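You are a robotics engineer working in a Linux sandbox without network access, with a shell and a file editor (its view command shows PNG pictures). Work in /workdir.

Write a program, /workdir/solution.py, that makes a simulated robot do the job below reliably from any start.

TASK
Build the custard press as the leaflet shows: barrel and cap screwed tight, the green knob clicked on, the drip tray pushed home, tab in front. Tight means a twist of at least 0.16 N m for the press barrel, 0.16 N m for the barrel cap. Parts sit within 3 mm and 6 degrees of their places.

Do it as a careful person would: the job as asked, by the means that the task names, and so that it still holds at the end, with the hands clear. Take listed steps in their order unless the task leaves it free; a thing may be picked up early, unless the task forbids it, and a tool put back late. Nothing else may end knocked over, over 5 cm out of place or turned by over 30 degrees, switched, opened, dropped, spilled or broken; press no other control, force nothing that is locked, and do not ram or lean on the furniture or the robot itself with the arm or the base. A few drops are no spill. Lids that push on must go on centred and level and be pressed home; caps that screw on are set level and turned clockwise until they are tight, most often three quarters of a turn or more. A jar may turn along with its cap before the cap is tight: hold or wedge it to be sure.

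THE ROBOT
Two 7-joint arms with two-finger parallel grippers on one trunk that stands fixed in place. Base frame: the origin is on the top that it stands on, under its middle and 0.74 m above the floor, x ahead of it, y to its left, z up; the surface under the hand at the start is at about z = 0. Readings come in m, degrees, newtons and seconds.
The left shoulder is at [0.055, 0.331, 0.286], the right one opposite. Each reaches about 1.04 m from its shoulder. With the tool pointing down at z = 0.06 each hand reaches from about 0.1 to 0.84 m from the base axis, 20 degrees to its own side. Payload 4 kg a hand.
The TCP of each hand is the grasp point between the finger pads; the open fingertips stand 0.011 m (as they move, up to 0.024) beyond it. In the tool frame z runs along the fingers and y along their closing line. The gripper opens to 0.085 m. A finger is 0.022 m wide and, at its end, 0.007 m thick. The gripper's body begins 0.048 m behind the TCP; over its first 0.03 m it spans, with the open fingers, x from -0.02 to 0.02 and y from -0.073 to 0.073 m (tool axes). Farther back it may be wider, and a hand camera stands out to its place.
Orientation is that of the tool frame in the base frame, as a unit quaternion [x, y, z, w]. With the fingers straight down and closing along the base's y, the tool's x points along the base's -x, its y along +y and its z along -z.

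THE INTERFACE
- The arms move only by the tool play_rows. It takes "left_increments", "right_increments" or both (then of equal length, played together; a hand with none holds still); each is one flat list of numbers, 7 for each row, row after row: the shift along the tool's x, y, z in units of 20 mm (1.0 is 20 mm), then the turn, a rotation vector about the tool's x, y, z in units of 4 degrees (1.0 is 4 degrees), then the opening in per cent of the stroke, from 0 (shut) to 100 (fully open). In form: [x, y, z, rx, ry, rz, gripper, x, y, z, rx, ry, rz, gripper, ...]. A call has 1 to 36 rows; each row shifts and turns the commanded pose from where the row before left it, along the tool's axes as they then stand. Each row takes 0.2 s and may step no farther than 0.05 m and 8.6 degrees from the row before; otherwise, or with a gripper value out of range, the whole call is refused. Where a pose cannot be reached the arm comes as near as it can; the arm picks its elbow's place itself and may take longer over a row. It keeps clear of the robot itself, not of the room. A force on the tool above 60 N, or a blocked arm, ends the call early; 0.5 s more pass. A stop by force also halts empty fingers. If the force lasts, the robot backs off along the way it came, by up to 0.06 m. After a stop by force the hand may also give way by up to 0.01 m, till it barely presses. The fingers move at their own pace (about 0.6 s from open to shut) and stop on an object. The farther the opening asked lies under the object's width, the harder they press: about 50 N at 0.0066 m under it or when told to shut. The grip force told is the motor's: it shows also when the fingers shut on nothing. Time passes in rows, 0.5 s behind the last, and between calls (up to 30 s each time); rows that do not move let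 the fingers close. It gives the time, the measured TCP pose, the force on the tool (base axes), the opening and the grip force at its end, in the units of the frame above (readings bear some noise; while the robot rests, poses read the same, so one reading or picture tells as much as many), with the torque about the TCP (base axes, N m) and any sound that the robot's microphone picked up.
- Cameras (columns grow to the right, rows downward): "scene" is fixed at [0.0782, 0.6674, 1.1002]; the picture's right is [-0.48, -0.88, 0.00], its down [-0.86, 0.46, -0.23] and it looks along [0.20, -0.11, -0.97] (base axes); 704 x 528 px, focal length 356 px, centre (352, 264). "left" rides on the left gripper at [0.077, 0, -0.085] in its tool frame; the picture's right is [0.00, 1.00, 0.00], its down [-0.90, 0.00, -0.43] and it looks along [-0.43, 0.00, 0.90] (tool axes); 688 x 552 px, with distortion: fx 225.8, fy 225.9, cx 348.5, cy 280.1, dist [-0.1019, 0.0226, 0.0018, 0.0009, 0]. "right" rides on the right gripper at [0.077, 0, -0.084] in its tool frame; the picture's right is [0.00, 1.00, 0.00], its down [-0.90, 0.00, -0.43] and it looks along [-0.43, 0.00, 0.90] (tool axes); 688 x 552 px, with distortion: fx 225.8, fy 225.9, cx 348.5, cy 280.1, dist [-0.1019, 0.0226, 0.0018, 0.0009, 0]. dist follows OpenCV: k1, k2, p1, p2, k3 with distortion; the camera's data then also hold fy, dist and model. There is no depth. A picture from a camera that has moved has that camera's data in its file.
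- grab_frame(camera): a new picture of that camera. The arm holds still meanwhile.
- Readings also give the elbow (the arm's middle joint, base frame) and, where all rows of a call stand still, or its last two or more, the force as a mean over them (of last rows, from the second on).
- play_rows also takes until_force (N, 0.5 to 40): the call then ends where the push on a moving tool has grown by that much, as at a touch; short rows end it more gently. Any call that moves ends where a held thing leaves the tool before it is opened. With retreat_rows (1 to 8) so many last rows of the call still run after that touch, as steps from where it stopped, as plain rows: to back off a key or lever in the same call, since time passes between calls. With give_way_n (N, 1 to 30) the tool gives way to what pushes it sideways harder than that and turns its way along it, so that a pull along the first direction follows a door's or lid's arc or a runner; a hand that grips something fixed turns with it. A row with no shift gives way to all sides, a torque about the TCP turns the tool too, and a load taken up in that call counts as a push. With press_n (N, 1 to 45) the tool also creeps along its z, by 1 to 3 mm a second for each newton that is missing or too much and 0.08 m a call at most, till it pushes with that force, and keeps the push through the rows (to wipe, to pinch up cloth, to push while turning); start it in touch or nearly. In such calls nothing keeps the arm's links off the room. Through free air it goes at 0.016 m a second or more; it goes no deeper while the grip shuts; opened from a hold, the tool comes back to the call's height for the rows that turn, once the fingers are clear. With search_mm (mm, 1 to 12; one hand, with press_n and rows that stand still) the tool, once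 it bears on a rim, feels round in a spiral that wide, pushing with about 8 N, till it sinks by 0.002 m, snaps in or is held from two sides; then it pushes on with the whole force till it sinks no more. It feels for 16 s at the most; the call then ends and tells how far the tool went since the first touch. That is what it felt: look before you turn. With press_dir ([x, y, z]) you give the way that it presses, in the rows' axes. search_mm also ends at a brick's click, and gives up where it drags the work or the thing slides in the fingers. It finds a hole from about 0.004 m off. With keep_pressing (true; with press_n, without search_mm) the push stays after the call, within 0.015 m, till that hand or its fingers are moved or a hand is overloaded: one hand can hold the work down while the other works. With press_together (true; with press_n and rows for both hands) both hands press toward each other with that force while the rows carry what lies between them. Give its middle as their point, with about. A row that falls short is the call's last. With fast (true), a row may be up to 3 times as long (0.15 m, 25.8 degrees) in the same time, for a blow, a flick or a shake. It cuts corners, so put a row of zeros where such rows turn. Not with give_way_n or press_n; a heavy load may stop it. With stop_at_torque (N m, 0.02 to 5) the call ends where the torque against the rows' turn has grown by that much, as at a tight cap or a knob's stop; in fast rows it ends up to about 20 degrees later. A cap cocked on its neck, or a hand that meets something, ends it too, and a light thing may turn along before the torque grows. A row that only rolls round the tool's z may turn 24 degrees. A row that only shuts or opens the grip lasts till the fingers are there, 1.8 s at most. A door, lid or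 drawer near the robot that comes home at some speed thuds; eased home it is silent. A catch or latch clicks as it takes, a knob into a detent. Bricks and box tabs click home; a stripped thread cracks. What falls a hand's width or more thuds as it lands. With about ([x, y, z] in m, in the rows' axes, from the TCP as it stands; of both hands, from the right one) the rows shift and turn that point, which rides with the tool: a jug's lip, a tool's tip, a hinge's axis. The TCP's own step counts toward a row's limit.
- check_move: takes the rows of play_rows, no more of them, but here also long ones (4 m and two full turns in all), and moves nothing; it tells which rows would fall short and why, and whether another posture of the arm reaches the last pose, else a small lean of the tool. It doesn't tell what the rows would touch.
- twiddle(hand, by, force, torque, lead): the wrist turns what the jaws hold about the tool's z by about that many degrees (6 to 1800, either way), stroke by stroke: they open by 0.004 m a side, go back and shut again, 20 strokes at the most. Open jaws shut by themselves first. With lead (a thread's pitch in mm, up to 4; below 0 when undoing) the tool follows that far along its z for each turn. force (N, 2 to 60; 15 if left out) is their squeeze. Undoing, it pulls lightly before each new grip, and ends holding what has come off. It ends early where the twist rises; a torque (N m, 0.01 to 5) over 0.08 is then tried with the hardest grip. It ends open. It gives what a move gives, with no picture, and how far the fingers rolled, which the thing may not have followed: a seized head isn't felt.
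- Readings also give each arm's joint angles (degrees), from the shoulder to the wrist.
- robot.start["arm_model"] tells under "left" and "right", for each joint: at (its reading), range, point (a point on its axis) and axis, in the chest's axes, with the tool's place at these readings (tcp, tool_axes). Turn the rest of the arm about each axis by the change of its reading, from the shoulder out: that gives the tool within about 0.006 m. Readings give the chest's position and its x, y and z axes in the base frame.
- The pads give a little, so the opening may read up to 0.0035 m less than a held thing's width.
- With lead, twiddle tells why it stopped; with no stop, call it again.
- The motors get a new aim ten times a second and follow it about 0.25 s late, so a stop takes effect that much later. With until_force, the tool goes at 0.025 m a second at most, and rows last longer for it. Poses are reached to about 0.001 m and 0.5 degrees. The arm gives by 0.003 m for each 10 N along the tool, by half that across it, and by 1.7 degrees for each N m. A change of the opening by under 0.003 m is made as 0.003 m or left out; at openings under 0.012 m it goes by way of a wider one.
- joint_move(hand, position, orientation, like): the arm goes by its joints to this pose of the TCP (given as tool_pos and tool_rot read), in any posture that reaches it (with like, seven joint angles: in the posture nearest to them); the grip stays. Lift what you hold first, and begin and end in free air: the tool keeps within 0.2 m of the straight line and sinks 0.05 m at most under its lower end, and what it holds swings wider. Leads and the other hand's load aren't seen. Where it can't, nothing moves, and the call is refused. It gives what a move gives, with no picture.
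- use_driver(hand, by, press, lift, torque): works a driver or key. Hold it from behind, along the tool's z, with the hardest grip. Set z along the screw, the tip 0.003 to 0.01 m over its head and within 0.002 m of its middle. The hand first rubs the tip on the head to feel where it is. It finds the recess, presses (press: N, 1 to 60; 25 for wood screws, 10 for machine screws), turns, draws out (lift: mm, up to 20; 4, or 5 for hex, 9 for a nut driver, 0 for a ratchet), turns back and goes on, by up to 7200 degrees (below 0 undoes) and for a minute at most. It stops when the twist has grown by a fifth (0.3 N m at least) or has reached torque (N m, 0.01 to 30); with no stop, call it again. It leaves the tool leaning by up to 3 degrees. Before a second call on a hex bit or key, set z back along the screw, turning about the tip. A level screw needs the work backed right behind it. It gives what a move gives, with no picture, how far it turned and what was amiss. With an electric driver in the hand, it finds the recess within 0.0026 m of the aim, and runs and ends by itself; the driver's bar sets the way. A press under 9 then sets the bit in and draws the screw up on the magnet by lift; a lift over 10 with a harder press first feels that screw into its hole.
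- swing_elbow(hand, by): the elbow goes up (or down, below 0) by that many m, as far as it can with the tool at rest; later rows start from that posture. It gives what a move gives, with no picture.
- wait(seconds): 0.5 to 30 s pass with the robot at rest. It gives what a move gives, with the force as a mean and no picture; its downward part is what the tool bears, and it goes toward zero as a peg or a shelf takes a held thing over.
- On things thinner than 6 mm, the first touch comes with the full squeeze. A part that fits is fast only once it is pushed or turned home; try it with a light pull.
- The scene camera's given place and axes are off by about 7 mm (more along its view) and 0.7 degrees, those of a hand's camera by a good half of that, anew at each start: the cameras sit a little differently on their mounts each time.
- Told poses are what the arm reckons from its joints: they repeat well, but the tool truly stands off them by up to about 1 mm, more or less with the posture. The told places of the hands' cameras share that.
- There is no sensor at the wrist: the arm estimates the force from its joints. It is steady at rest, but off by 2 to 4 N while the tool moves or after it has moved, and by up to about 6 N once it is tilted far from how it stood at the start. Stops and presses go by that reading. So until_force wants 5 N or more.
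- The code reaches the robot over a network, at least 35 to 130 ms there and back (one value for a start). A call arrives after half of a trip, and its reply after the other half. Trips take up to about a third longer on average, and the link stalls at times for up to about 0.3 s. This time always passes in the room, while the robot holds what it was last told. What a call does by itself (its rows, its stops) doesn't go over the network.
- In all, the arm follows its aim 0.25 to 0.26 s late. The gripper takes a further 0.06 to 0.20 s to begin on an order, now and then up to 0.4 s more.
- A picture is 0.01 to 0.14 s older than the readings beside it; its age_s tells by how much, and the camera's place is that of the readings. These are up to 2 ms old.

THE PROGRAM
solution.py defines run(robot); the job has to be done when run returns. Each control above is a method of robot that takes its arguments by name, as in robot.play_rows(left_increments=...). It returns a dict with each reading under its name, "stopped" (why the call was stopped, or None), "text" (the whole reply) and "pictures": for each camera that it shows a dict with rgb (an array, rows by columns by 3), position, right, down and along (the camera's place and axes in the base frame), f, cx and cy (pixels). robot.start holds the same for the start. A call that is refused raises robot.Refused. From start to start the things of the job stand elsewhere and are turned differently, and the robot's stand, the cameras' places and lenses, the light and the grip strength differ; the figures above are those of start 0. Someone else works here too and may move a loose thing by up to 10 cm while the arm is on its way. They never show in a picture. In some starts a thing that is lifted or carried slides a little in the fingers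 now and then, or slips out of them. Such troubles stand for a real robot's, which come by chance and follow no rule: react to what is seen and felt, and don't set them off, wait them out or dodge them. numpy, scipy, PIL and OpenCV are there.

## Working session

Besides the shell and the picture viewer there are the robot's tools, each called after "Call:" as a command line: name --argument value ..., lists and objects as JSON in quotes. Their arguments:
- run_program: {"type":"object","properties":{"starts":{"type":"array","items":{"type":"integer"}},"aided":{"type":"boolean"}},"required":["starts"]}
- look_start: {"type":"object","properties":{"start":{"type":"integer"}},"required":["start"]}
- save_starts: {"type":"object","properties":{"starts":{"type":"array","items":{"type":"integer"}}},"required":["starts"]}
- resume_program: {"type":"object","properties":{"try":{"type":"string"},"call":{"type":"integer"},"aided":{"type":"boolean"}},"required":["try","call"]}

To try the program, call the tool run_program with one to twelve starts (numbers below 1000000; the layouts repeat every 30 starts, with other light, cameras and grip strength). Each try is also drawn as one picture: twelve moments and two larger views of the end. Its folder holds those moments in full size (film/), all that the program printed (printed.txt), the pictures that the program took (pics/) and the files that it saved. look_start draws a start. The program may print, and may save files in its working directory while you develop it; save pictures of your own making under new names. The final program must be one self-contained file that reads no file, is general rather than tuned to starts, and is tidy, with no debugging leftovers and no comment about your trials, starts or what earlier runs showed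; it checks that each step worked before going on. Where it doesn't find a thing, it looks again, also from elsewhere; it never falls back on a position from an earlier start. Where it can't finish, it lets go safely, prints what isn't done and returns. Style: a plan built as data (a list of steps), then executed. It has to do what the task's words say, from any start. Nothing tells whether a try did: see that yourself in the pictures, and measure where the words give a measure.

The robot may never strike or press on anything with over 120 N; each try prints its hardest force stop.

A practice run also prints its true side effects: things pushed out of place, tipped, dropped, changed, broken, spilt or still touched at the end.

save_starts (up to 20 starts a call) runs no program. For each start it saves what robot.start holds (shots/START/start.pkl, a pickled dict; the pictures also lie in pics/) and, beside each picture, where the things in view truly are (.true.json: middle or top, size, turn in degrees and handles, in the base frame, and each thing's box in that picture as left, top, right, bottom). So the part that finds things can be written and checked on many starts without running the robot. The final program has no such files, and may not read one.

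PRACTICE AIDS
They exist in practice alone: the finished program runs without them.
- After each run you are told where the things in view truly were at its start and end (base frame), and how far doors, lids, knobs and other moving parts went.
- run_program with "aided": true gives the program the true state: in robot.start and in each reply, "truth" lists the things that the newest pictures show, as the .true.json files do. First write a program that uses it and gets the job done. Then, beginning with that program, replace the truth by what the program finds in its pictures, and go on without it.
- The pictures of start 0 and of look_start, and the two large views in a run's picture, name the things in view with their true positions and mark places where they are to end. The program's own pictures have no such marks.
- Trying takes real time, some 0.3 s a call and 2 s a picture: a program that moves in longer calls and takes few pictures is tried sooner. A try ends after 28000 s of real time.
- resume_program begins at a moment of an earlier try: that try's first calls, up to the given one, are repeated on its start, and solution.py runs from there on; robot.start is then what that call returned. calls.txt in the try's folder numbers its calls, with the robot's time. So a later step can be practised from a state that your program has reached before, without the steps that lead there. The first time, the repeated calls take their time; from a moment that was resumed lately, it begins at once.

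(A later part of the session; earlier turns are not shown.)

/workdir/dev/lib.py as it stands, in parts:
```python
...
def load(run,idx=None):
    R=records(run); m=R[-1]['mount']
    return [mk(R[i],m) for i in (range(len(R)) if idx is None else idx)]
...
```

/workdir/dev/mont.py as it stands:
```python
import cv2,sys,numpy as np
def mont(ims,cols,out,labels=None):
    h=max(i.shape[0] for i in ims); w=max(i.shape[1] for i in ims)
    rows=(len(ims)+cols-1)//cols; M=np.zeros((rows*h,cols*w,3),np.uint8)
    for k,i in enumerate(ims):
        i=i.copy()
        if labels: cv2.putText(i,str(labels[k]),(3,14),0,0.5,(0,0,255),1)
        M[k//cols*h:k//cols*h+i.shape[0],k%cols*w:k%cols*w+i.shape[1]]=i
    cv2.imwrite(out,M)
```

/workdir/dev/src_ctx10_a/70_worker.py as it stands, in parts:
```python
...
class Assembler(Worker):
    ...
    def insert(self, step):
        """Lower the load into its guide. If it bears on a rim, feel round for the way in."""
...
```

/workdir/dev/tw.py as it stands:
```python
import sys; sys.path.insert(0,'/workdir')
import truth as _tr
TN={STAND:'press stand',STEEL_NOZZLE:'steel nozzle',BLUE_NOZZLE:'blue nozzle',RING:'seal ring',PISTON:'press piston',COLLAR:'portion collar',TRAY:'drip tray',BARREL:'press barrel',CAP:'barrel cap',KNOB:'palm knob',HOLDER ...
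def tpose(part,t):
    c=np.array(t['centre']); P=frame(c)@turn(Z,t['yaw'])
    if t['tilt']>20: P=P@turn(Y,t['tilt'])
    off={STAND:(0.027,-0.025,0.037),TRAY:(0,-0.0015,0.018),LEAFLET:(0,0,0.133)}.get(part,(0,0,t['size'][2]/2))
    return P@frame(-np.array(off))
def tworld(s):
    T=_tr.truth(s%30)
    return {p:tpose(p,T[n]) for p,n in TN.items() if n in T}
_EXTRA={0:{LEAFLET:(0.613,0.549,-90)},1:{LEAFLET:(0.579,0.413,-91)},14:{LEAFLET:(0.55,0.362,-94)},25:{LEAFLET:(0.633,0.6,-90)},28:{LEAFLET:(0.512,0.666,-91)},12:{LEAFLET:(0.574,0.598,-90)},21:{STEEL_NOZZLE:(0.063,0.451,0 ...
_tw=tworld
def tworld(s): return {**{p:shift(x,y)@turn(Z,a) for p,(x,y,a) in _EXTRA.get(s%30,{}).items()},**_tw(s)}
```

```bash
cd /workdir && sed -n 1185,1560p solution.py
```

```text
        self.link = Link(robot)
        self.arm = Arm(self.link, "left")
        self.poses, self.seated, self.lost, self.guides = {}, {}, {}, {}
        self.planner = Planner(self.arm, self.poses)
        self.mount, self.table = None, np.array([139.0, 161.0, 142.0])
        self.load = self.traced = self.first_held = self.origin = None
        self.trail, self.bumped = [], False

    # Moving

    def move(self, path, **options):
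        there = self.arm.follow(path, **options)
        if not there and not self.link.readings["stopped"] and norm((self.arm.aim - path[-1])[:3, 3]) < 0.03:
            there = self.arm.follow(path[-1:], step=0.005)
        if not there:
            raise Trouble(self.link.readings["stopped"] or "the arm fell short")

    def go(self, goal):
        """Travel to a tool pose; an empty hand passes above all that may stand in its way.

        Where the robot refuses a way for its joints, a higher one is tried.
        """
        far = not self.load and norm((goal - self.arm.aim)[:3, 3]) > 0.05
        for lowest in (0.17 * far, 0.22, 0.32):
            top, first, last = self.planner.route(goal, self.arm.spread, self.load, lowest)
            stages = [last] if self.arm.follow([top]) else [first, last]
            with contextlib.suppress(self.link.robot.Refused):
                if self.link.readings["stopped"] or not all(map(self.arm.travel, stages)):
                    raise Trouble(self.link.readings["stopped"])
                return self.move([goal])
        raise Trouble("the arm finds no way there")

    def feel(self, goal, step=0.002, force=6):
        """Move till the tool is at the goal or touches something; tells whether the way was free."""
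        self.arm.follow([goal], step=step, until_force=force)
        self.mind_load()
        return not self.link.readings["stopped"]

    def mind_load(self):
        if "left the tool" in (self.link.readings["stopped"] or ""):
            raise Trouble("the part slipped out of the fingers")

    def settle(self, goal):
        """Take out what error a move has left."""
        for _ in range(3):
            error = inv(self.arm.pose) @ goal
            if norm(error[:3, 3]) > 0.25 * MM or norm(rotation_between(np.eye(4), error)) > 0.15:
                self.move([self.arm.aim @ error], step=0.005)

    def park_other_arm(self):
        other = Arm(self.link, "right")
        other.set_opening(0.0)
        if not all(other.travel(np.array(angles)) for angles in RIGHT_ARM_PARKING):
            raise Trouble("the right arm did not get out of the way")

    # Looking

    def look(self):
        picture = self.link.call("grab_frame", camera="left")["pictures"]["left"]
        if self.mount is None:
            self.mount = inv(self.arm.pose) @ camera_pose(picture)
        if (colour := table_colour(picture["rgb"])) is not None:
            self.table = colour
        return View(picture, self.arm.pose, self.arm.width, self.table, self.mount)

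    def survey(self):
        views = []
        for values in SURVEY:
            self.go(self.arm.polar(*values))
            views.append(self.look())
        return views

    def observe(self, point, part, count=2, distance=0.22):
        """Pictures of the part that is thought to be at this point, from different sides."""
        if not self.load:
            self.arm.opening = STROKE
        tools, costs, eyes = self.planner.viewpoints(point, distance, self.arm.spread, self.load, [part])
        if not len(tools):
            raise Trouble(f"there is no place to see the {part.name} from")
        views = []
        for _ in range(count):
            chosen = np.argmin(costs + 0.4 * norm(tools[:, :3, 0] - self.arm.aim[:3, 0], axis=1)
                               + norm(tools[:, :3, 3] - self.arm.aim[:3, 3], axis=1))
            self.go(tools[chosen])
            views.append(self.look())
            costs = costs + 3 * np.exp(-(norm(eyes - eyes[chosen], axis=1) / 0.11) ** 2)
            costs = costs + 0.3 * (count > 2) * (1 + tools[:, :3, 0] @ tools[chosen, :3, 0]) ** 2
        return views

    def solids(self, *skip):
        """All that may hide or bear a part."""
        solids = self.planner.solids(*skip) + [(ARM_BASE, frame(self.arm.shoulder * [1, side, 0])) for side in (1, -1)]
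        if self.load and self.load[0] not in skip:
            solids.append((self.load[0].shape, self.arm.pose @ self.load[1]))
        return solids + [(POLE_FOOT, np.eye(4))]

    def note(self, part, pose):
        self.poses[part] = pose
        if part is STAND:
            self.poses.update({other: pose @ seat for other, seat in self.seated.items()})

    def riders(self, part):
        """The part, with what moves along with it."""
        return [part, *self.seated] if part is STAND else [part, RING] if part is HOLDER else [part]

    def in_sight(self, part, view):
        """The share of the part that the view should show."""
        return view.open_to(carry(self.poses[part], part.paint), self.solids(*self.riders(part))).mean()

    def confirm(self, part, views, deadband=0.0):
        """Whether the part is where it was, within a centimetre; its pose is brought up to date."""
        pose, solids = self.poses[part], self.solids(part)
        sighting = fit(part, pose, views, solids)
        if sighting.quality < SURE:
            sighting = best([sighting, fit_near(part, [pose], views, solids)])
        if sighting.quality < SURE and part is STAND:
            deadband = 0.004
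        if sighting.quality >= FAIR and apart(part, pose, sighting.pose)[0] >= deadband:
            self.note(part, sighting.pose)
        return sighting.quality >= FAIR

    def sightings(self, part, field):
        """Sightings of a part on the table or, failing that, on top of something; the best first."""
        solids, found = self.solids(*self.riders(part)), []
        for heights in ([0.043, 0] if part is RING else [0], [0.013, 0.035, 0.066] if part.pinches else []):
            if best(found).quality < FAIR + 0.05:
                for height, tilt in itertools.product(heights, part.tilts):
                    for sighting in field.search(part, shift(z=height) @ part.resting(tilt), solids):
                        doubt = 0.5 if height and overlaps(part, sighting.pose, solids) else 0.05 * bool(tilt or height)
                        found.append(sighting._replace(quality=sighting.quality * (1 - doubt)))
        return sorted(found, key=lambda sighting: -sighting.quality)

    def locate(self, part, views, point, hints=()):
        """Search the pictures for the part, round the point and at the hinted poses; tells whether it is there."""
        solids = self.solids(part)
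        sighting = best(self.sightings(part, Field(views, point[:2] - 0.18, point[:2] + 0.18)))
        if part is TRAY and sighting.quality:
            sighting = best([sighting, fit(part, sighting.pose @ turn(Z, 180), views, solids)])
        if part.pinches:
            askew = [fit(part, pose, views, solids, **FREELY) for pose in hints]
            if sighting.quality:
                askew += [fit(part, sighting.pose, views, solids, **FREELY),
                          fit_near(part, leaning(part, sighting.pose), views, solids, **FREELY)]
            level = [fit(part, pose, views, solids, LEVEL) for pose in hints]
            sighting = unless_askew(part, best([sighting, *level]), best(askew))
        elif part in self.poses:
            sighting = best([sighting, fit(part, self.poses[part], views, solids)])
        if sighting.quality >= FAIR:
            self.note(part, self.cap_way_round(sighting.pose, views) if part is CAP else sighting.pose)
        return sighting.quality >= FAIR

    def cap_way_round(self, pose, views):
        """This pose of the cap or its reverse. Lying flat, it is told by its rim; on edge it faces as it did."""
        if abs(pose[2, 2]) > 0.5:
            reverse = fit(CAP_MOUTH, pose, views, self.solids(CAP), np.zeros(6), reaches=[1.5]).quality >= FAIR
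        else:
            reverse = angle(pose[:3, 2], self.poses.get(CAP, pose)[:3, 2]) > 135
        return pose @ frame(2 * CAP.shape.middle) @ turn(Y, 180) if reverse else pose

    def review(self, views, point, *skip):
        """Follow the things round the point that have been moved since they were last seen."""
        for part in list(self.poses):
            points = carry(self.poses[part], part.paint)
            if part in (*skip, *self.seated, LEAFLET) or norm((points - point)[:, :2], axis=1).min() > 0.15:
                continue
            clear = [view for view in views if self.in_sight(part, view) > 0.8]
            if clear and not self.confirm(part, clear, deadband=0.004):
                self.locate(part, views, points.mean(0))

    def refresh(self):
        """Survey the table anew and follow all that has moved; gives the survey."""
        field = Field(self.survey(), *TABLE_AREA)
        for part in [part for part in self.poses if part not in (*self.seated, LEAFLET)]:
            views = field.best_views(part, self.poses[part], self.solids(*self.riders(part)))
            if views and not self.confirm(part, views, deadband=0.004):
                if (sighting := best(self.sightings(part, field))).quality >= FAIR + 0.1:
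                    self.note(part, sighting.pose)
        return field

    def suspects(self, part, sightings):
        """The points within reach where the sightings suggest that the part is."""
        points = []
        for quality, pose, _ in sightings:
            point = carry(pose, part.shape.middle)
            own, other = (norm(point[:2] - self.arm.shoulder[:2] * [1, side]) for side in (1, -1))
            if quality >= SURE or quality > 0.12 and own < 0.7 and other > 0.2:
                points.append(point)
        return [point for point in points[:5] if len(self.planner.viewpoints(point, 0.22, STROKE)[0])]

    def leads(self, part, first):
        """Points where the part may be: those at hand, then those that a new survey suggests."""
        yield from first
        if not self.load:
            field = self.refresh()
            if self.begun(part):
                yield carry(self.begun(part)[-1], part.shape.middle)
            yield from self.suspects(part, self.sightings(part, field))

    def begun(self, part):
        """If the fitting of this part has begun: the poses along its guide, up to its seat."""
        return [self.poses[STAND] @ frame(point) for point in self.guides.get(part, ())]

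    def find(self, part, points=None, hints=()):
        """Look at the part from close by, wherever it now is."""
        if points is None:
            points = [carry(self.poses[part], part.shape.middle) if part in self.poses else self.lost[part]]
        for point in self.leads(part, points):
            views = self.observe(point, part, distance=0.3 if part is STAND else 0.22)
            self.review(views, point, part)
            if self.locate(part, views, point, [*hints, *self.begun(part)[::-7]]):
                return
        raise Trouble(f"the {part.name} is nowhere in sight")

    def take_stock(self):
        """Survey the table, fit the camera's mount on the stand, and find everything."""
        self.poses.clear()
        self.planner.clutter = None
        views = self.survey()
        field = Field(views, *TABLE_AREA)
        stand = best(fit(STAND, sighting.pose, views, reaches=(6, 4, 3, 2, 1.5), mount_play=MOUNT_PLAY)
                     for sighting in field.search(STAND, STAND.resting(0), self.solids(), count=3))
        if stand.quality < FAIR:
            raise Trouble("the stand is nowhere in sight")
        field = self.calibrate(stand, views)
        for part in (LEAFLET, HOLDER):
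            seen = [sighting.pose for sighting in self.sightings(part, field) if sighting.quality >= FAIR]
            if seen:
                self.note(part, min(seen, key=lambda pose: norm(pose[:3, 3] - stand.pose[:3, 3])))
        self.planner.clutter = Clutter(field, self.solids())
        close = self.observe(carry(stand.pose, STAND.shape.middle), STAND, count=4)
        self.locate(STAND, close, stand.pose[:3, 3])
        if fit(STAND, self.poses[STAND], close, mount_play=MOUNT_PLAY).quality < SURE:
            raise Trouble("the stand is not where it was")
        moved = apart(STAND, stand.pose, self.poses[STAND])[0] > 0.004
        field = self.calibrate(fit(STAND, self.poses[STAND], close + views * (not moved), mount_play=MOUNT_PLAY), views)
        for part in (RING, BLUE_NOZZLE, KNOB, CAP, COLLAR, TRAY, BARREL, PISTON, STEEL_NOZZLE):
            sightings = self.sightings(part, field)
            if best(sightings).quality >= SURE:
                self.note(part, sightings[0].pose)
            else:
                self.find(part, self.suspects(part, sightings))
        self.planner.clutter = Clutter(field, self.solids())

    def calibrate(self, stand, views):
        """Adopt a sighting of the stand with its camera mount; gives the survey as it then looks."""
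        self.mount = stand.mount
        self.note(STAND, stand.pose)
        for view in views:
            view.correct(self.mount)
        return Field(views, *TABLE_AREA)


class Assembler(Worker):
    """Picks parts up and fits them."""

    # Holding

    def grasp(self, part, transfer):
        """Come down round the part, looking on the way, and close the fingers on it.

        The planner shuns the pose from then on, unless this works.
        """
        hold = inv(self.poses[part]) @ transfer.pick
        self.arm.opening = transfer.grip.opening
        self.planner.failed.append(transfer.pick)
        self.go(transfer.pick @ shift(z=-HOVER))
        view = self.look()
        if not self.confirm(part, [view]):
            raise Trouble(f"the {part.name} is no longer where it was")
        self.review([view], transfer.pick[:3, 3], part)
        pick = self.poses[part] @ hold
        if not np.isfinite(self.planner.rate(pick[None], self.arm.opening, part, tight=True)[0]):
            raise Trouble(f"there is no room to take the {part.name} this way")
        self.move([pick @ shift(z=-HOVER)], step=0.005)
        if not self.feel(pick, step=0.005, force=9):
            raise Trouble(f"the hand met something on its way to the {part.name}")
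        if not self.confirm(part, [self.look()]):
            raise Trouble(f"the {part.name} is not between the fingers")
        self.settle(self.poses[part] @ hold)
        if part is RING:
            self.feel(shift(z=-2.3 * MM) @ self.arm.aim, step=0.001)
        self.arm.set_opening(0.0)
        if abs(self.arm.width - transfer.grip.width) > min(0.005, 0.6 * transfer.grip.width):
            raise Trouble(f"the fingers did not close on the {part.name}")
        self.planner.failed.pop()
        view = self.look()
        pose = fit(part, self.poses[part], [view], play=GRIPPED, axes=view.tool[:3, :3]).pose
        self.traced = copy.copy(part)
        self.traced.shape = Tracing(part.shape, pose, view)
        if part.colour in ("grey", "black"):
            self.traced.colour = "any"
        self.first_held = inv(view.tool) @ pose
        self.load, self.origin = (part, self.first_held), self.poses.pop(part)

    def pick(self, part, transfer):
        self.grasp(part, transfer)
        self.lift()
        self.inspect(self.look())

    def lift(self):
        """Lift the load a little. The tray is first drawn out from under the stand's deck."""
        (part, held), stand, path = self.load, self.poses[STAND], [shift(z=0.007) @ self.arm.aim]
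        x, y, z = carry(inv(stand) @ self.arm.aim @ held, part.shape.skin).T
        under = (abs(x) < 0.045) & (abs(y) < 0.045) & (z < 0.04)
        if part is TRAY and under.any():
            path.append(frame(-(y[under].max() + 0.048) * stand[:3, 1]) @ path[0])
        self.move([*path, shift(z=0.023) @ path[-1]], step=0.005)

    def inspect(self, view):
        """See how the load now sits in the fingers."""
        part, held = self.load
        sighting = follow_in_hand(self.traced, [self.first_held, held], view, self.planner.solids())
        if sighting.quality < 0.25 or not self.holding():
            raise Trouble(f"the {part.name} is not as it was in the fingers")
        self.load = part, inv(view.tool) @ sighting.pose

    def holding(self):
        """Whether something is between the shut fingers."""
        return self.arm.width > 0.002

    def tool_for(self, pose):
        """The tool pose that puts the load at this pose."""
        return pose @ inv(self.load[1])

    def release(self):
        if self.load:
            part, held = self.load
            self.load, self.trail, self.poses[part] = None, [], self.arm.pose @ held
            self.arm.set_opening(min(STROKE, self.arm.width + 0.013))
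            self.move([self.arm.aim @ shift(z=-HOVER)], step=0.012)

    def set_down(self, poses):
        """Put the load on the table, at the handiest of these poses."""
        part, held = self.load
        cost, target = self.planner.placing(part, inv(held), self.arm.width, on_table(poses), tight=True)
        if not np.isfinite(cost):
            raise Trouble(f"there is no place to put the {part.name} down")
        self.go(self.tool_for(shift(z=HOVER) @ target))
        with contextlib.suppress(Trouble):
            self.inspect(self.look())
        self.move([self.tool_for(shift(z=HOVER) @ target)], step=0.005)
        if self.feel(self.tool_for(target), step=0.003):
            self.feel(self.tool_for(shift(z=-0.007) @ target), step=0.001)
        self.release()
        self.poses[part] = shift(z=-LEEWAY) @ target

    # Fitting. A step's points are in the stand's frame.

    def place(self, point):
        return self.poses[STAND] @ frame(np.multiply(point[:3], MM)) @ turn(Y, sum(point[3:]))

    def goal(self, step):
        *way, end = map(self.place, step.way)
        return Goal([end], [pose @ inv(end) for pose in (*way, between(way[-1], end, 0.5))], step.steepest)

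    def fetch(self, step):
        """Take the part in a grip that it can be fitted with, by way of a free spot if need be."""
        part = step.part
        for _ in range(5):
            direct = self.planner.transfer(part, self.poses[part], self.goal(step))
            easy = direct and (direct.cost < 7 or part is RING)
            stopover = None if easy else self.planner.stopover(part, self.goal(step))
            if direct and not (stopover and stopover.cost + 3 < direct.cost):
                return self.pick(part, direct)
            if stopover:
                self.relocate(part, stopover)
            elif not self.make_room(part):
                break
        raise Trouble(f"there is no way to take the {part.name}")

    def relocate(self, part, transfer):
        self.pick(part, transfer)
        self.set_down([transfer.target])
        self.find(part, hints=[transfer.target])

    def make_room(self, part):
```

```bash
cd /workdir && sed -n 1560,1850p solution.py
```

```text
    def make_room(self, part):
        """Put the nearest loose part that can be taken farther away from this one; tells whether there was any."""
        here = carry(self.poses[part], part.shape.middle)
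        distances = {other: norm(carry(pose, other.shape.middle) - here) for other, pose in self.poses.items()
                     if other.pinches and other not in (part, RING, *self.seated)}
        for other in sorted((other for other in distances if distances[other] < 0.15), key=distances.get):
            self.find(other)
            spots = [spot for spot in self.planner.free_spots(other, here, 12) if norm(spot - here) > 0.18]
            poses = [pose for spot in spots[:4] for pose in resting_at(spot, other, 0)]
            if poses and (transfer := self.planner.transfer(other, self.poses[other], on_table(poses))):
                self.relocate(other, transfer._replace(target=shift(z=-LEEWAY) @ transfer.target))
                return True
        return False

    def aligned(self, point, spin, within):
        """Look whether the load is where it should be at this point over the stand, both as they now are."""
        view = self.look()
        self.inspect(view)
        if self.in_sight(STAND, view) > 0.15 and not self.confirm(STAND, [view]):
            self.back_out()
            self.find(STAND)
            return False
        distance, turned = apart(self.load[0], view.tool @ self.load[1], self.place(point) @ spin)
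        return distance < within and turned < 4

    def advance(self, points, spin):
        """Carry the load through these points over the stand, and remember the way back."""
        path = [self.tool_for(self.place(point) @ spin) for point in points]
        self.trail += path[:1]
        self.move(path, step=0.008)
        self.trail += path[1:]

    def back_out(self):
        """Go straight up to the last point that the load has passed, and back along its way."""
        trail, self.trail = self.trail, []
        if trail:
            self.move([shift(z=max(0, trail[-1][2, 3] - self.arm.aim[2, 3])) @ self.arm.aim], step=0.005)
            self.move(trail[::-1], step=0.008)

    def line_up(self, step):
        """Bring the load along its way till just before the end; gives its turn about its own axis."""
        for _ in range(4):
            part, held = self.load
            cost, target = self.planner.placing(part, inv(held), self.arm.width, self.goal(step), tight=True)
            if not np.isfinite(cost):
                raise Trouble(f"the {part.name} cannot be fitted in this grip")
            spin = inv(self.place(step.way[-1])) @ target
            self.go(self.tool_for(self.place(step.way[0]) @ spin))
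            if self.aligned(step.way[0], spin, 0.012):
                self.advance(step.way[:2], spin)
                if self.aligned(step.way[1], spin, 0.005):
                    self.advance(step.way[1:2], spin)
                    self.settle(self.trail[-1])
                    if len(step.way) > 3:
                        self.advance(step.way[2:-1], spin)
                    return spin
                self.back_out()
        raise Trouble(f"the {step.part.name} does not come to lie in line")

    def height(self):
        """How high the load's underside is, in mm."""
        return (self.arm.pose @ self.load[1])[2, 3] / MM

    def insert(self, step):
        """Lower the load into its guide. If it bears on a rim, feel round for the way in."""
        spin, end = self.line_up(step), step.way[-1]
        corners = np.array([(*end[:2], step.inside), end, step.seat]) * MM
        self.guides[step.part] = np.vstack([np.linspace(a, b, int(norm(b - a) / MM) + 2)
                                            for a, b in zip(corners, corners[1:])])
        self.feel(self.tool_for(self.place(end) @ spin))
        for force in () if step.part in (TRAY, RING) else (8, 25):
            if self.height() > step.inside:
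                self.arm.press(force, 5, search_mm=4)
                self.mind_load()
                self.feel(shift(z=min(0, end[2] - self.height()) * MM) @ self.arm.aim)
        if self.height() > step.inside:
            raise Trouble(f"the {step.part.name} does not go in")

    def press_in(self, step):
        """Let the part go at its seat; one that sits tight is pressed there first."""
        if not self.load:
            return self.press_from_above(step)
        for force in (18, 26, 34, 34):
            if self.height() > step.seat[2] + 3.5:
                self.arm.press(force, 15)
                self.mind_load()
        self.release()

    def press_from_above(self, step):
        """Press the part down with the fingertips on its top."""
        radii, heights = step.part.shape.outline.T
        opening = 2.4 * radii[heights == heights.max()].min()
        top = shift(z=self.poses[step.part][2, 3] + heights.max()) @ self.place((*step.seat[:2], 0))
        tools = np.array([top @ pointing_down((0, 0, fingertip(opening)), yaw) for yaw in range(0, 360, 30)])
        tool = tools[self.planner.rate(shift(z=2 * MM) @ tools, opening, step.part).argmin()]
        self.arm.opening = opening
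        self.go(shift(z=0.05) @ tool)
        self.feel(shift(z=-0.004) @ tool)
        self.arm.press(45, 25)
        self.move([shift(z=HOVER) @ self.arm.aim], step=0.012)

    def centre_ring(self, step):
        """Pinch the ring and the nozzle's flange together from two sides, so that it drops round the boss."""
        self.release()
        tools = np.array([self.place(step.seat) @ pointing_down((0, 0, fingertip(0.047) - 0.006), yaw)
                          for yaw in range(0, 360, 15)])
        costs = np.minimum(self.planner.rate(tools, 0.07, RING), 100)
        first = np.argmin(costs + np.roll(costs, -6))
        for i in (first, (first + 6) % len(tools)):
            if costs[i] < 100:
                self.arm.opening = 0.07
                self.go(shift(z=0.03) @ tools[i])
                if self.feel(tools[i], step=0.004, force=9):
                    self.settle(tools[i])
                    self.arm.set_opening(0.0455)
                    self.arm.set_opening(0.06)
                self.move([shift(z=0.03) @ tools[i]], step=0.012)

    def push_home(self, step):
        """Slide the tray in as far as the hand has room, then push it the rest of the way with the shut fingers."""
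        if self.load:
            tools = np.array([self.tool_for(self.place(point) @ shift(z=MM))
                              for point in np.linspace(step.way[-1], step.seat, 15)])
            free = np.isfinite(self.planner.rate(tools, self.arm.width + 0.02, TRAY, [])).cumprod().sum()
            self.feel(tools[max(free - 2, 0)], step=0.004, force=10)
            self.release()
        seat = self.place(step.seat)
        stroke = 0.01 - (inv(seat) @ self.poses[TRAY])[1, 3]
        push = self.planner.push(seat @ TAB_FACE, stroke)
        if push is None:
            raise Trouble("there is no room to push the tray")

        def short_by(distance):
            return self.place(step.seat) @ shift(y=-distance) @ inv(seat) @ push

        self.arm.opening = 0.0
        self.go(shift(z=0.05) @ short_by(stroke))
        view = self.look()
        if self.in_sight(STAND, view) > 0.15 and not self.confirm(STAND, [view]):
            raise Trouble("the stand is not where it was")
        if self.feel(short_by(stroke), step=0.005, force=9) and self.feel(short_by(0.005), step=0.004):
            self.feel(short_by(-MM), step=0.001)
        clear = frame(-0.008 * seat[:3, 1]) @ self.arm.aim
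        self.move([clear, clear @ shift(z=-HOVER)], step=0.01)

    def screw_tight(self, step):
        """Turn the part clockwise till the twist rises, and try it once more in a new grip."""
        if self.load and (angle(self.arm.pose[:3, 2], -Z) > 2 or norm(self.load[1][:2, 3]) > 0.002):
            self.release()
        if not self.load:
            pose = self.poses[step.part] = shift(z=self.poses[step.part][2, 3]) @ self.place((0, 0, 0))
            transfer = self.planner.transfer(step.part, pose, Goal([pose], FROM_ABOVE, 0))
            if not transfer:
                raise Trouble(f"there is no room to turn the {step.part.name}")
            self.grasp(step.part, transfer)
        self.load, self.poses[step.part] = None, self.place(step.seat)
        stops = 0
        for _ in range(6):
            stopped = self.arm.twiddle(by=1200, force=30, torque=0.25, lead=2)
            stops = stops + 1 if "torque" in stopped else 0
            if stops == 2 or stopped and not stops:
                break
        self.move([self.arm.aim @ shift(z=-HOVER)], step=0.012)
        if stops < 2:
            raise Trouble(f"the {step.part.name} does not get tight")

    def click_on(self, step):
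        """Press the knob till it is heard to snap: in the grip first, then from above with the shut fingers."""
        for force in (20, 34):
            if self.load and "snap" not in self.link.heard:
                self.arm.press(force, 10)
        self.release()
        if "snap" not in self.link.heard:
            self.press_from_above(step)
        if "snap" not in self.link.heard:
            raise Trouble("the knob did not click")

    def check(self, step):
        """See from two sides that the part sits in its place."""
        part = step.part
        views = self.observe(carry(self.place(step.seat), np.multiply(part.pinches[0][:3], MM)), part, distance=0.2)
        if not self.confirm(STAND, views):
            self.find(STAND)
        seat, solids = self.place(step.seat), self.solids(part)
        sighting = unless_askew(part, fit(part, seat, views, solids, LEVEL), fit(part, seat, views, solids, **FREELY))
        sunk = np.clip(seat[2, 3] - sighting.pose[2, 3], 0, 2.5 * MM)
        distance, turned = apart(part, shift(z=-sunk) @ seat, sighting.pose)
        if sighting.quality < FAIR or distance > 2.5 * MM or turned > 5:
            raise Trouble(f"the {part.name} is not in its place")
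        self.seated[part], self.poses[part] = frame(np.multiply(step.seat, MM)), seat

    def assemble(self, step):
        """One attempt at a step, from whatever state an earlier attempt has left."""
        part = step.part
        self.seated.pop(part, None)
        if self.bumped:
            self.refresh()
            self.bumped = False
        self.find(part)
        distance, turned = min((apart(part, self.poses[part], pose) for pose in self.begun(part)), default=(1, 0))
        if distance > step.catch[0] * MM or turned > step.catch[1]:
            self.link.heard = ""
            self.fetch(step)
            self.insert(step)
        step.finish(self, step)
        self.check(step)

    def recover(self):
        """After trouble: back off, and put down what is still held."""
        self.arm.aim, self.bumped = self.arm.pose, "limit" in (self.link.readings["stopped"] or "")
        if self.load:
            part = self.load[0]
            with contextlib.suppress(Trouble):
                if not self.trail and self.arm.aim[2, 3] < 0.1:
                    self.lift()
                self.back_out()
                if self.holding():
                    spots = [frame(spot) for spot in self.planner.free_spots(part, self.arm.aim[:3, 3])]
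                    return self.set_down([self.origin, *spots])
            if self.holding():
                self.arm.follow([shift(z=-self.height() * MM) @ self.arm.aim], step=0.005, until_force=6)
            self.load, self.lost[part] = None, self.arm.pose[:3, 3] * [1, 1, 0]
            self.poses.pop(part, None)
        self.arm.set_opening(min(STROKE, self.arm.width + 0.013))
        if self.arm.aim[2, 3] < 0.27:
            self.arm.follow([self.arm.aim @ shift(z=-HOVER)], step=0.012)

    def withdraw(self):
        """Leave with the hand open, high above the table and away from the press."""
        self.arm.opening = STROKE
        poses = [self.arm.polar(bearing, 0.25, 0.38) for bearing in (-40, 85)]
        centre = self.poses.get(STAND, np.eye(4))[:3, 3]
        self.go(max(poses, key=lambda pose: norm(pose[:3, 3] - centre)))


# ----------------------------------------------------------------------------
# The plan, in the leaflet's order
# ----------------------------------------------------------------------------

# Points are those of a part's underside, in mm in the stand's frame: from the neck's axis on the
# table, x toward the spare hole and y toward the back. A fourth value rolls the part about y.
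# A part is lined up by sight at the first two points of its way and feels down the last stretch.
# Below the height "inside" it is in its guide, and "finish" brings it to its seat.
# "Steepest" is the most that the hand may lean at that.
# A part that is found within "catch" (mm, degrees) of its guide only needs finishing.
Step = namedtuple("Step", "text part way inside seat finish steepest catch",
                  defaults=(Assembler.press_in, 25, (2.5, 5)))


def down(x, entry, end):
    return [(x, 0, entry + 30), (x, 0, entry + 5), (x, 0, end)]


# The tray goes down between the rails with one side first, and is laid against that rail.
TRAY_WAY = [(0, -92, 66), (0, -80, 36), (2.5, -74, 34, -7), (2.5, -74, 17.5, -7), (-1.2, -74, 17.5, -7),
            (-1.2, -74, 12)]
PLAN = [
    Step("drip tray pushed home", TRAY, TRAY_WAY, 16, (0, -5, 11.5), Assembler.push_home, 45, (3.5, 4.5)),
    Step("steel nozzle in the neck", STEEL_NOZZLE, down(0, 74, 51), 59, (0, 0, 49), steepest=65),
    Step("blue nozzle in the spare hole", BLUE_NOZZLE, down(86, 66, 43), 51, (86, 0, 41), steepest=65),
    Step("seal ring on the nozzle", RING, down(0, 85, 84.5), 91.5, (0, 0, 82), Assembler.centre_ring, 35, (10, 25)),
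    Step("barrel screwed tight", BARREL, down(0, 88, 70.5), 76.5, (0, 0, 66.5), Assembler.screw_tight, catch=(5, 5)),
    Step("piston in the barrel", PISTON, down(0, 161.5, 85.5), 157, (0, 0, 88)),
    Step("cap screwed tight", CAP, down(0, 208, 155), 159.3, (0, 0, 152), Assembler.screw_tight, catch=(5, 5)),
    Step("collar on the rod", COLLAR, down(0, 212, 167.5), 208, (0, 0, 170)),
    Step("knob clicked on", KNOB, down(0, 212, 197), 203, (0, 0, 198), Assembler.click_on, catch=(5, 5)),
]
ATTEMPTS = 6


def persist(worker, action, *arguments):
    """Try an action till it works, clearing up after each failure; tells whether it did."""
    for _ in range(ATTEMPTS):
        try:
            action(*arguments)
            return True
        except (Trouble, worker.link.robot.Refused) as trouble:
            print(f"Trouble: {trouble}.")
            worker.recover()
    return False


def run(robot):
    worker, done = Assembler(robot), []
    if persist(worker, worker.park_other_arm) and persist(worker, worker.take_stock):
        done = list(itertools.takewhile(lambda step: persist(worker, worker.assemble, step), PLAN))
    persist(worker, worker.withdraw)
    left = [step.text for step in PLAN[len(done):]]
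    print("Not done: " + "; ".join(left) + "." if left else "The custard press is built.")
```

```bash
cd /workdir && ls runs/039_start148 runs/039_start148/film; ls runs/039_start148/pics | wc -l; grep -n "left the tool" runs/039_start148/calls.txt | cut -c1-250; head -5 runs/039_start148/calls.txt | cut -c1-300; cat lg.sh; cat dev/mv.py | head -60
```

```text
runs/039_start148:
calls.txt
film
film.png
pics
printed.txt
solution.py

runs/039_start148/film:
00_0s.png
01_25s.png
02_76s.png
03_107s.png
04_196s.png
05_244s.png
06_351s.png
07_436s.png
08_611s.png
09_759s.png
10_987s.png
11_1092s.png
266
1 1.4 s play_rows
2 3.1 s joint_move
3 4.9 s joint_move
4 7.4 s joint_move
5 8.2 s play_rows
#!/bin/bash
# lg.sh run [from-regex to-regex]: compact log
grep -v "joints allow a turn about the tool's z of: \[[-0-9., ]*\]\"\] F" /workdir/runs/$1/log.txt | sed -e 's/ tilt 0.0//g' -e 's/  */ /g' -e 's/\[ /[/g' -e 's/ \]/]/g' -e 's/ yaw -\?0 / /g' -e "s/; the commanded pose [^\"']*//" -e 's/ (left hand)//' -e 's/the force on the tool changed by as much as was asked/FORCE/' -e "s/{'hand': 'left', 'by.*lead': 2}//" -e 's/ c[0-9]*\]/]/' -e 's/ next \[.*//' | cut -c1-220 | if [ -n "$2" ]; then sed -n "/$2/,/$3/p"; else cat; fi
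# mv.py run:pic,pic ... [-s scale] [-r] [-l] [-z zoom]
exec(open('/workdir/dev/lib.py').read())
a=sys.argv[1:]; zoom=1; sc=1; crop=None; raw='-r' in a; lab='-l' in a; a=[x for x in a if x not in('-r','-l')]; cy=330
if '-y' in a: i=a.index('-y'); cy=int(a[i+1]); del a[i:i+2]
if '-z' in a: i=a.index('-z'); zoom=int(a[i+1]); crop=(344-344//zoom,cy-276//zoom,344+344//zoom,cy+276//zoom); del a[i:i+2]
if '-s' in a: i=a.index('-s'); sc=float(a[i+1]); del a[i:i+2]
ims,labs=[],[]
for x in a:
    run,p=x.split(':'); idx=[int(k)-1 for k in p.split(',')]
    for i,v in zip(idx,load(run,idx)):
        im=labimg(v) if lab else overlay(v,[] if raw else known(v),zoom,crop)
        ims.append(cv2.resize(im,None,fx=sc,fy=sc,interpolation=cv2.INTER_AREA)); labs.append(f'{run[4:]} p{i+1}')
mont(ims,min(len(ims),4 if sc<0.8 and len(ims)>6 else 2 if len(ims)<5 else 3),'/workdir/v/a.png',labs)
```

```bash
cd /workdir; cat dev/lib.py
```

```text
import sys,pickle,glob,time,os; sys.path.insert(0,'/workdir/dev'); os.environ['OMP_NUM_THREADS']=os.environ['OPENBLAS_NUM_THREADS']='1'
from mont import mont
for f in sorted(glob.glob('/workdir/src/[1-8]*.py')): exec(compile(open(f).read(),f,'exec'))
exec(open('/workdir/dev/tw.py').read())
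cv2.setNumThreads(1)
np.set_printoptions(precision=1,suppress=True,linewidth=170)
BYNAME={p.name:p for p in TN}
def records(run):
    out=[]
    with open(f'/workdir/runs/{run}/views.pkl','rb') as f:
        while True:
            try: out.append(pickle.load(f))
            except (EOFError,pickle.UnpicklingError): break
    if norm(out[0]['mount'][:3,3])<0.02:
        Ms=[inv(r['tool'])@camera_pose(r['pic']) for r in out[:14]]; M=Ms[0]@nudge(np.mean([np.r_[(inv(Ms[0])@m)[:3,3],rotation_between(Ms[0],m)] for m in Ms],0))
        for r in out: r['mount']=M@r['mount']
    return out
def mk(r,mount=None):
    v=View({**r['pic'],'rgb':cv2.imdecode(r['pic']['rgb'],1)},r['tool'],r['width'],r['table'],r['mount'] if mount is None else mount)
    v.poses={BYNAME[n]:T for n,T in r['poses'].items()}; v.load=r['load'] and (BYNAME[r['load'][0]],r['load'][1]); v.n=r['n']; v.seated=r['seated']
    return v
def load(run,idx=None):
    R=records(run); m=R[-1]['mount']
    return [mk(R[i],m) for i in (range(len(R)) if idx is None else idx)]
def ab(T): return '%s tilt %.1f yaw %.0f' % (T[:3, 3] * 1000, angle(T[:3, 2], Z), heading(T[:3, 0]))
PAL=dict(table=(60,90,60),cream=(230,220,150),grey=(170,170,190),paper=(255,255,255),black=(40,40,90),wood=(150,100,50),red=(255,0,0),orange=(255,150,0),green=(0,255,0),blue=(0,80,255))
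def labimg(v):
    im=np.zeros(v.rgb.shape,np.uint8); im[v.labels>0]=(120,0,120)
    for n,c in PAL.items(): im[v.labels&BIT[n]>0]=c[::-1]
    im[v.labels==0]=v.rgb[v.labels==0][:,::-1]//2+20
    return im
def overlay(v,items,zoom=1,crop=None,solids=()):
    lo,hi=np.array([0,0]),np.array(v.rgb.shape[1::-1]); U=[np.zeros((0,2))]
    for p,T in items: U.append(v.marks(p.shape,T,[(q.shape,W) for q,W in items if q is not p]+list(solids))[1])
    U=np.vstack(U)
    if isinstance(crop,tuple): lo,hi=np.array(crop[:2]),np.array(crop[2:])
    elif crop and len(U): lo=np.maximum(U.min(0)-crop,0).astype(int); hi=(U.max(0)+crop).astype(int)
    im=cv2.resize(v.rgb[lo[1]:hi[1],lo[0]:hi[0],::-1],None,fx=zoom,fy=zoom,interpolation=cv2.INTER_CUBIC)
    for u in (U-lo+0.5)*zoom-0.5: cv2.circle(im,tuple(np.round(u).astype(int)),1 if zoom>1 else 0,(255,0,255),-1)
    return im
def known(v): return list(v.poses.items())+([(v.load[0],v.tool@v.load[1])] if v.load else [])
def survey_of(run):
    """(views of the first survey, truth poses)"""
    s=int(run.split('start')[1])
    if os.path.exists(f'/workdir/runs/{run}/views.pkl'):
        R=[]
        with open(f'/workdir/runs/{run}/views.pkl','rb') as f:
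            for _ in range(10): R.append(pickle.load(f))
        return [mk(r,inv(R[0]['tool'])@camera_pose(R[0]['pic'])) for r in R],tworld(s)
    V=[]
    for d in pickle.load(open(f'/workdir/runs/{run}/shots.pkl','rb')):
        if d['cam']!='left': continue
        st=d['state']; tool=frame(st['left_tool_pos'],Rotation.from_quat(st['left_tool_rot']).as_matrix()); c=table_colour(d['pic']['rgb'])
        V.append(View(d['pic'],tool,st['left_gripper_width'],c if c is not None else V[-1].table,inv(V[0].tool)@V[0].pose if V else inv(tool)@camera_pose(d['pic'])))
    return V[:10],tworld(s)
class FakeArm: shoulder=np.array([0.06,0.33,0.286])
def offline(W=None):
    w=Assembler.__new__(Assembler); w.arm=FakeArm; w.poses,w.seated,w.lost,w.guides={},{},{},{}; w.planner=Planner(w.arm,w.poses); w.load=None; w.mount=np.eye(4); return w
```

```bash
cd /workdir && ls runs/039_start148/pics | sed -n '1,6p'; ls runs/039_start148/pics | grep png | sed 's/_left.png//' | tr '\n' ' '; echo; awk '$2>600 && $2<860' runs/039_start148/calls.txt | awk '{printf "%s:%s:%s ", $1,$2,substr($4,1,1)}'; echo; cat runs/039_start148/pics/$(ls runs/039_start148/pics | grep json | sed -n 60p); cat dev/mont.py
```

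```text
000_left.json
000_left.png
000_right.json
000_right.png
000_scene.json
000_scene.png
000 000_right.png 000_scene.png 010 014 019 024 028 033 038 044 050 056 061 066 073 079 084 088 093 096 102 104 109 111 126 135 139 145 149 155 158 163 165 172 174 187 192 196 200 205 208 213 215 224 228 234 237 242 245 250 261 265 271 274 279 281 286 288 300 304 308 313 318 321 327 329 335 337 366 370 374 379 385 391 396 400 403 409 411 416 422 432 436 440 444 448 453 457 461 465 470 475 481 485 489 494 500 504 509 514 518 522 526 530 534 539 544 550 554 558 564 568 572 577 581 588 592 604 608 615 619 623 627 631 636 640 645 650 655 662 666 671 
385:603.4:p 386:608.9:p 387:610.8:p 388:612.2:p 389:614.6:j 390:617.3:j 391:618.1:p 392:618.2:g 393:619.5:p 394:622.8:j 395:623.6:p 396:623.6:g 397:629.1:p 398:631.7:j 399:632.4:p 400:632.5:g 401:633.3:p 402:636.0:j 403:637.5:p 404:637.5:g 405:638.4:p 406:640.5:j 407:641.2:p 408:641.2:g 409:642.1:p 410:644.2:j 411:644.9:p 412:645.0:g 413:645.8:p 414:647.9:j 415:649.2:p 416:649.2:g 417:650.2:p 418:652.3:j 419:653.1:p 420:653.2:g 421:654.0:p 422:659.2:j 423:660.0:p 424:660.0:g 425:660.9:p 426:662.8:j 427:665.4:j 428:666.1:p 429:666.2:g 430:667.0:p 431:669.3:j 432:671.5:j 433:672.3:p 434:672.3:g 435:673.2:p 436:675.4:j 437:677.7:j 438:678.4:p 439:678.5:g 440:702.5:p 441:705.1:j 442:705.8:p 443:705.9:g 444:706.7:p 445:708.5:j 446:709.3:p 447:709.3:g 448:720.8:p 449:727.2:j 450:728.6:p 451:728.6:g 452:729.8:p 453:731.8:p 454:733.1:p 455:735.5:j 456:736.3:p 457:736.3:g 458:737.2:p 459:739.0:j 460:740.0:p 461:740.0:g 462:750.3:p 463:752.0:j 464:754.1:j 465:754.8:p 466:754.9:g 467:755.9:p 468:758.0:j 469:758.7:p 470:758.8:g 471:759.6:p 472:761.7:j 473:762.5:p 474:762.5:g 475:763.3:p 476:765.4:j 477:766.2:p 478:766.2:g 479:767.0:p 480:769.1:j 481:769.9:p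 482:769.9:g 483:770.8:p 484:772.9:j 485:773.6:p 486:773.7:g 487:774.5:p 488:779.7:j 489:780.5:p 490:780.5:g 491:781.3:p 492:783.3:j 493:785.9:j 494:786.6:p 495:786.6:g 496:787.5:p 497:789.8:j 498:792.0:j 499:792.8:p 500:792.9:g 501:793.7:p 502:796.0:j 503:798.2:j 504:799.0:p 505:799.0:g 506:824.7:p 507:827.3:j 508:828.0:p 509:828.1:g 510:828.9:p 511:830.8:j 512:831.6:p 513:831.6:g 514:839.1:p 515:841.5:j 516:844.0:j 517:844.7:p 518:844.8:g 519:845.6:p 520:847.4:j 521:848.1:p 522:848.2:g 523:854.2:p 524:856.8:j 525:858.2:p 526:858.2:g 527:859.3:p 
{"position": [0.298, 0.6189, 0.2664], "right": [-0.342, -0.9397, -0.0028], "down": [-0.8507, 0.3084, 0.4258], "along": [-0.3992, 0.148, -0.9048], "f": 225.8, "cx": 348.5, "cy": 280.1, "fy": 225.9, "dist": [-0.1019, 0.0226, 0.0018, 0.0009, 0], "model": "radial", "age_s": 0.096}import cv2,sys,numpy as np
def mont(ims,cols,out,labels=None):
    h=max(i.shape[0] for i in ims); w=max(i.shape[1] for i in ims)
    rows=(len(ims)+cols-1)//cols; M=np.zeros((rows*h,cols*w,3),np.uint8)
    for k,i in enumerate(ims):
        i=i.copy()
        if labels: cv2.putText(i,str(labels[k]),(3,14),0,0.5,(0,0,255),1)
        M[k//cols*h:k//cols*h+i.shape[0],k%cols*w:k%cols*w+i.shape[1]]=i
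    cv2.imwrite(out,M)
```

```bash
cd /workdir && cat > dev/pm.py <<'E'
# pm.py run n n n ... [-s scale]: montage of saved pictures
import sys,cv2,json; sys.path.insert(0,'/workdir/dev')
from mont import mont
a=sys.argv[1:]; sc=0.6
if '-s' in a: i=a.index('-s'); sc=float(a[i+1]); del a[i:i+2]
run=a[0]; ims=[];labs=[]
for n in a[1:]:
    f=f'/workdir/runs/{run}/pics/{int(n):03d}_left'
    ims.append(cv2.resize(cv2.imread(f+'.png'),None,fx=sc,fy=sc,interpolation=cv2.INTER_AREA)); p=json.load(open(f+'.json'))['position']; labs.append(f'{n} {p[0]:.2f},{p[1]:.2f},{p[2]:.2f}')
mont(ims,min(len(ims),int(1700/(688*sc))),'/workdir/v/a.png',labs)
E
python dev/pm.py 039_start148 366 370 374 379 385 391 396 400 403 409 411 416; awk '$2>520 && $2<625' runs/039_start148/calls.txt | awk '{printf "%s:%s:%s ", $1,$2,substr($4,1,1)}'; wc -l runs/039_start148/calls.txt
```

```text
319:521.4:p 320:522.1:p 321:522.9:p 322:523.6:p 323:524.8:p 324:525.9:p 325:527.5:p 326:528.5:p 327:529.6:j 328:530.3:p 329:530.4:g 330:531.2:p 331:535.1:j 332:535.9:p 333:535.9:g 334:537.0:p 335:539.2:j 336:540.0:p 337:540.0:g 338:540.9:p 339:542.6:j 340:544.9:j 341:545.6:p 342:545.7:g 343:550.5:p 344:552.4:j 345:554.6:j 346:555.6:p 347:555.6:g 348:556.8:p 349:558.9:p 350:559.9:p 351:561.1:j 352:561.8:p 353:561.9:g 354:562.7:p 355:564.5:j 356:567.0:j 357:567.7:p 358:567.8:g 359:571.7:p 360:573.5:j 361:574.5:p 362:574.5:g 363:575.4:p 364:578.7:p 365:578.7:g 366:579.8:p 367:580.5:p 368:581.2:p 369:582.9:p 370:583.0:g 371:585.0:p 372:585.1:g 373:586.0:p 374:587.8:j 375:589.9:j 376:590.6:p 377:590.6:g 378:592.0:p 379:593.7:p 380:594.6:p 381:596.5:j 382:597.2:p 383:597.3:g 384:598.5:p 385:603.4:p 386:608.9:p 387:610.8:p 388:612.2:p 389:614.6:j 390:617.3:j 391:618.1:p 392:618.2:g 393:619.5:p 394:622.8:j 395:623.6:p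 396:623.6:g 627 runs/039_start148/calls.txt
```

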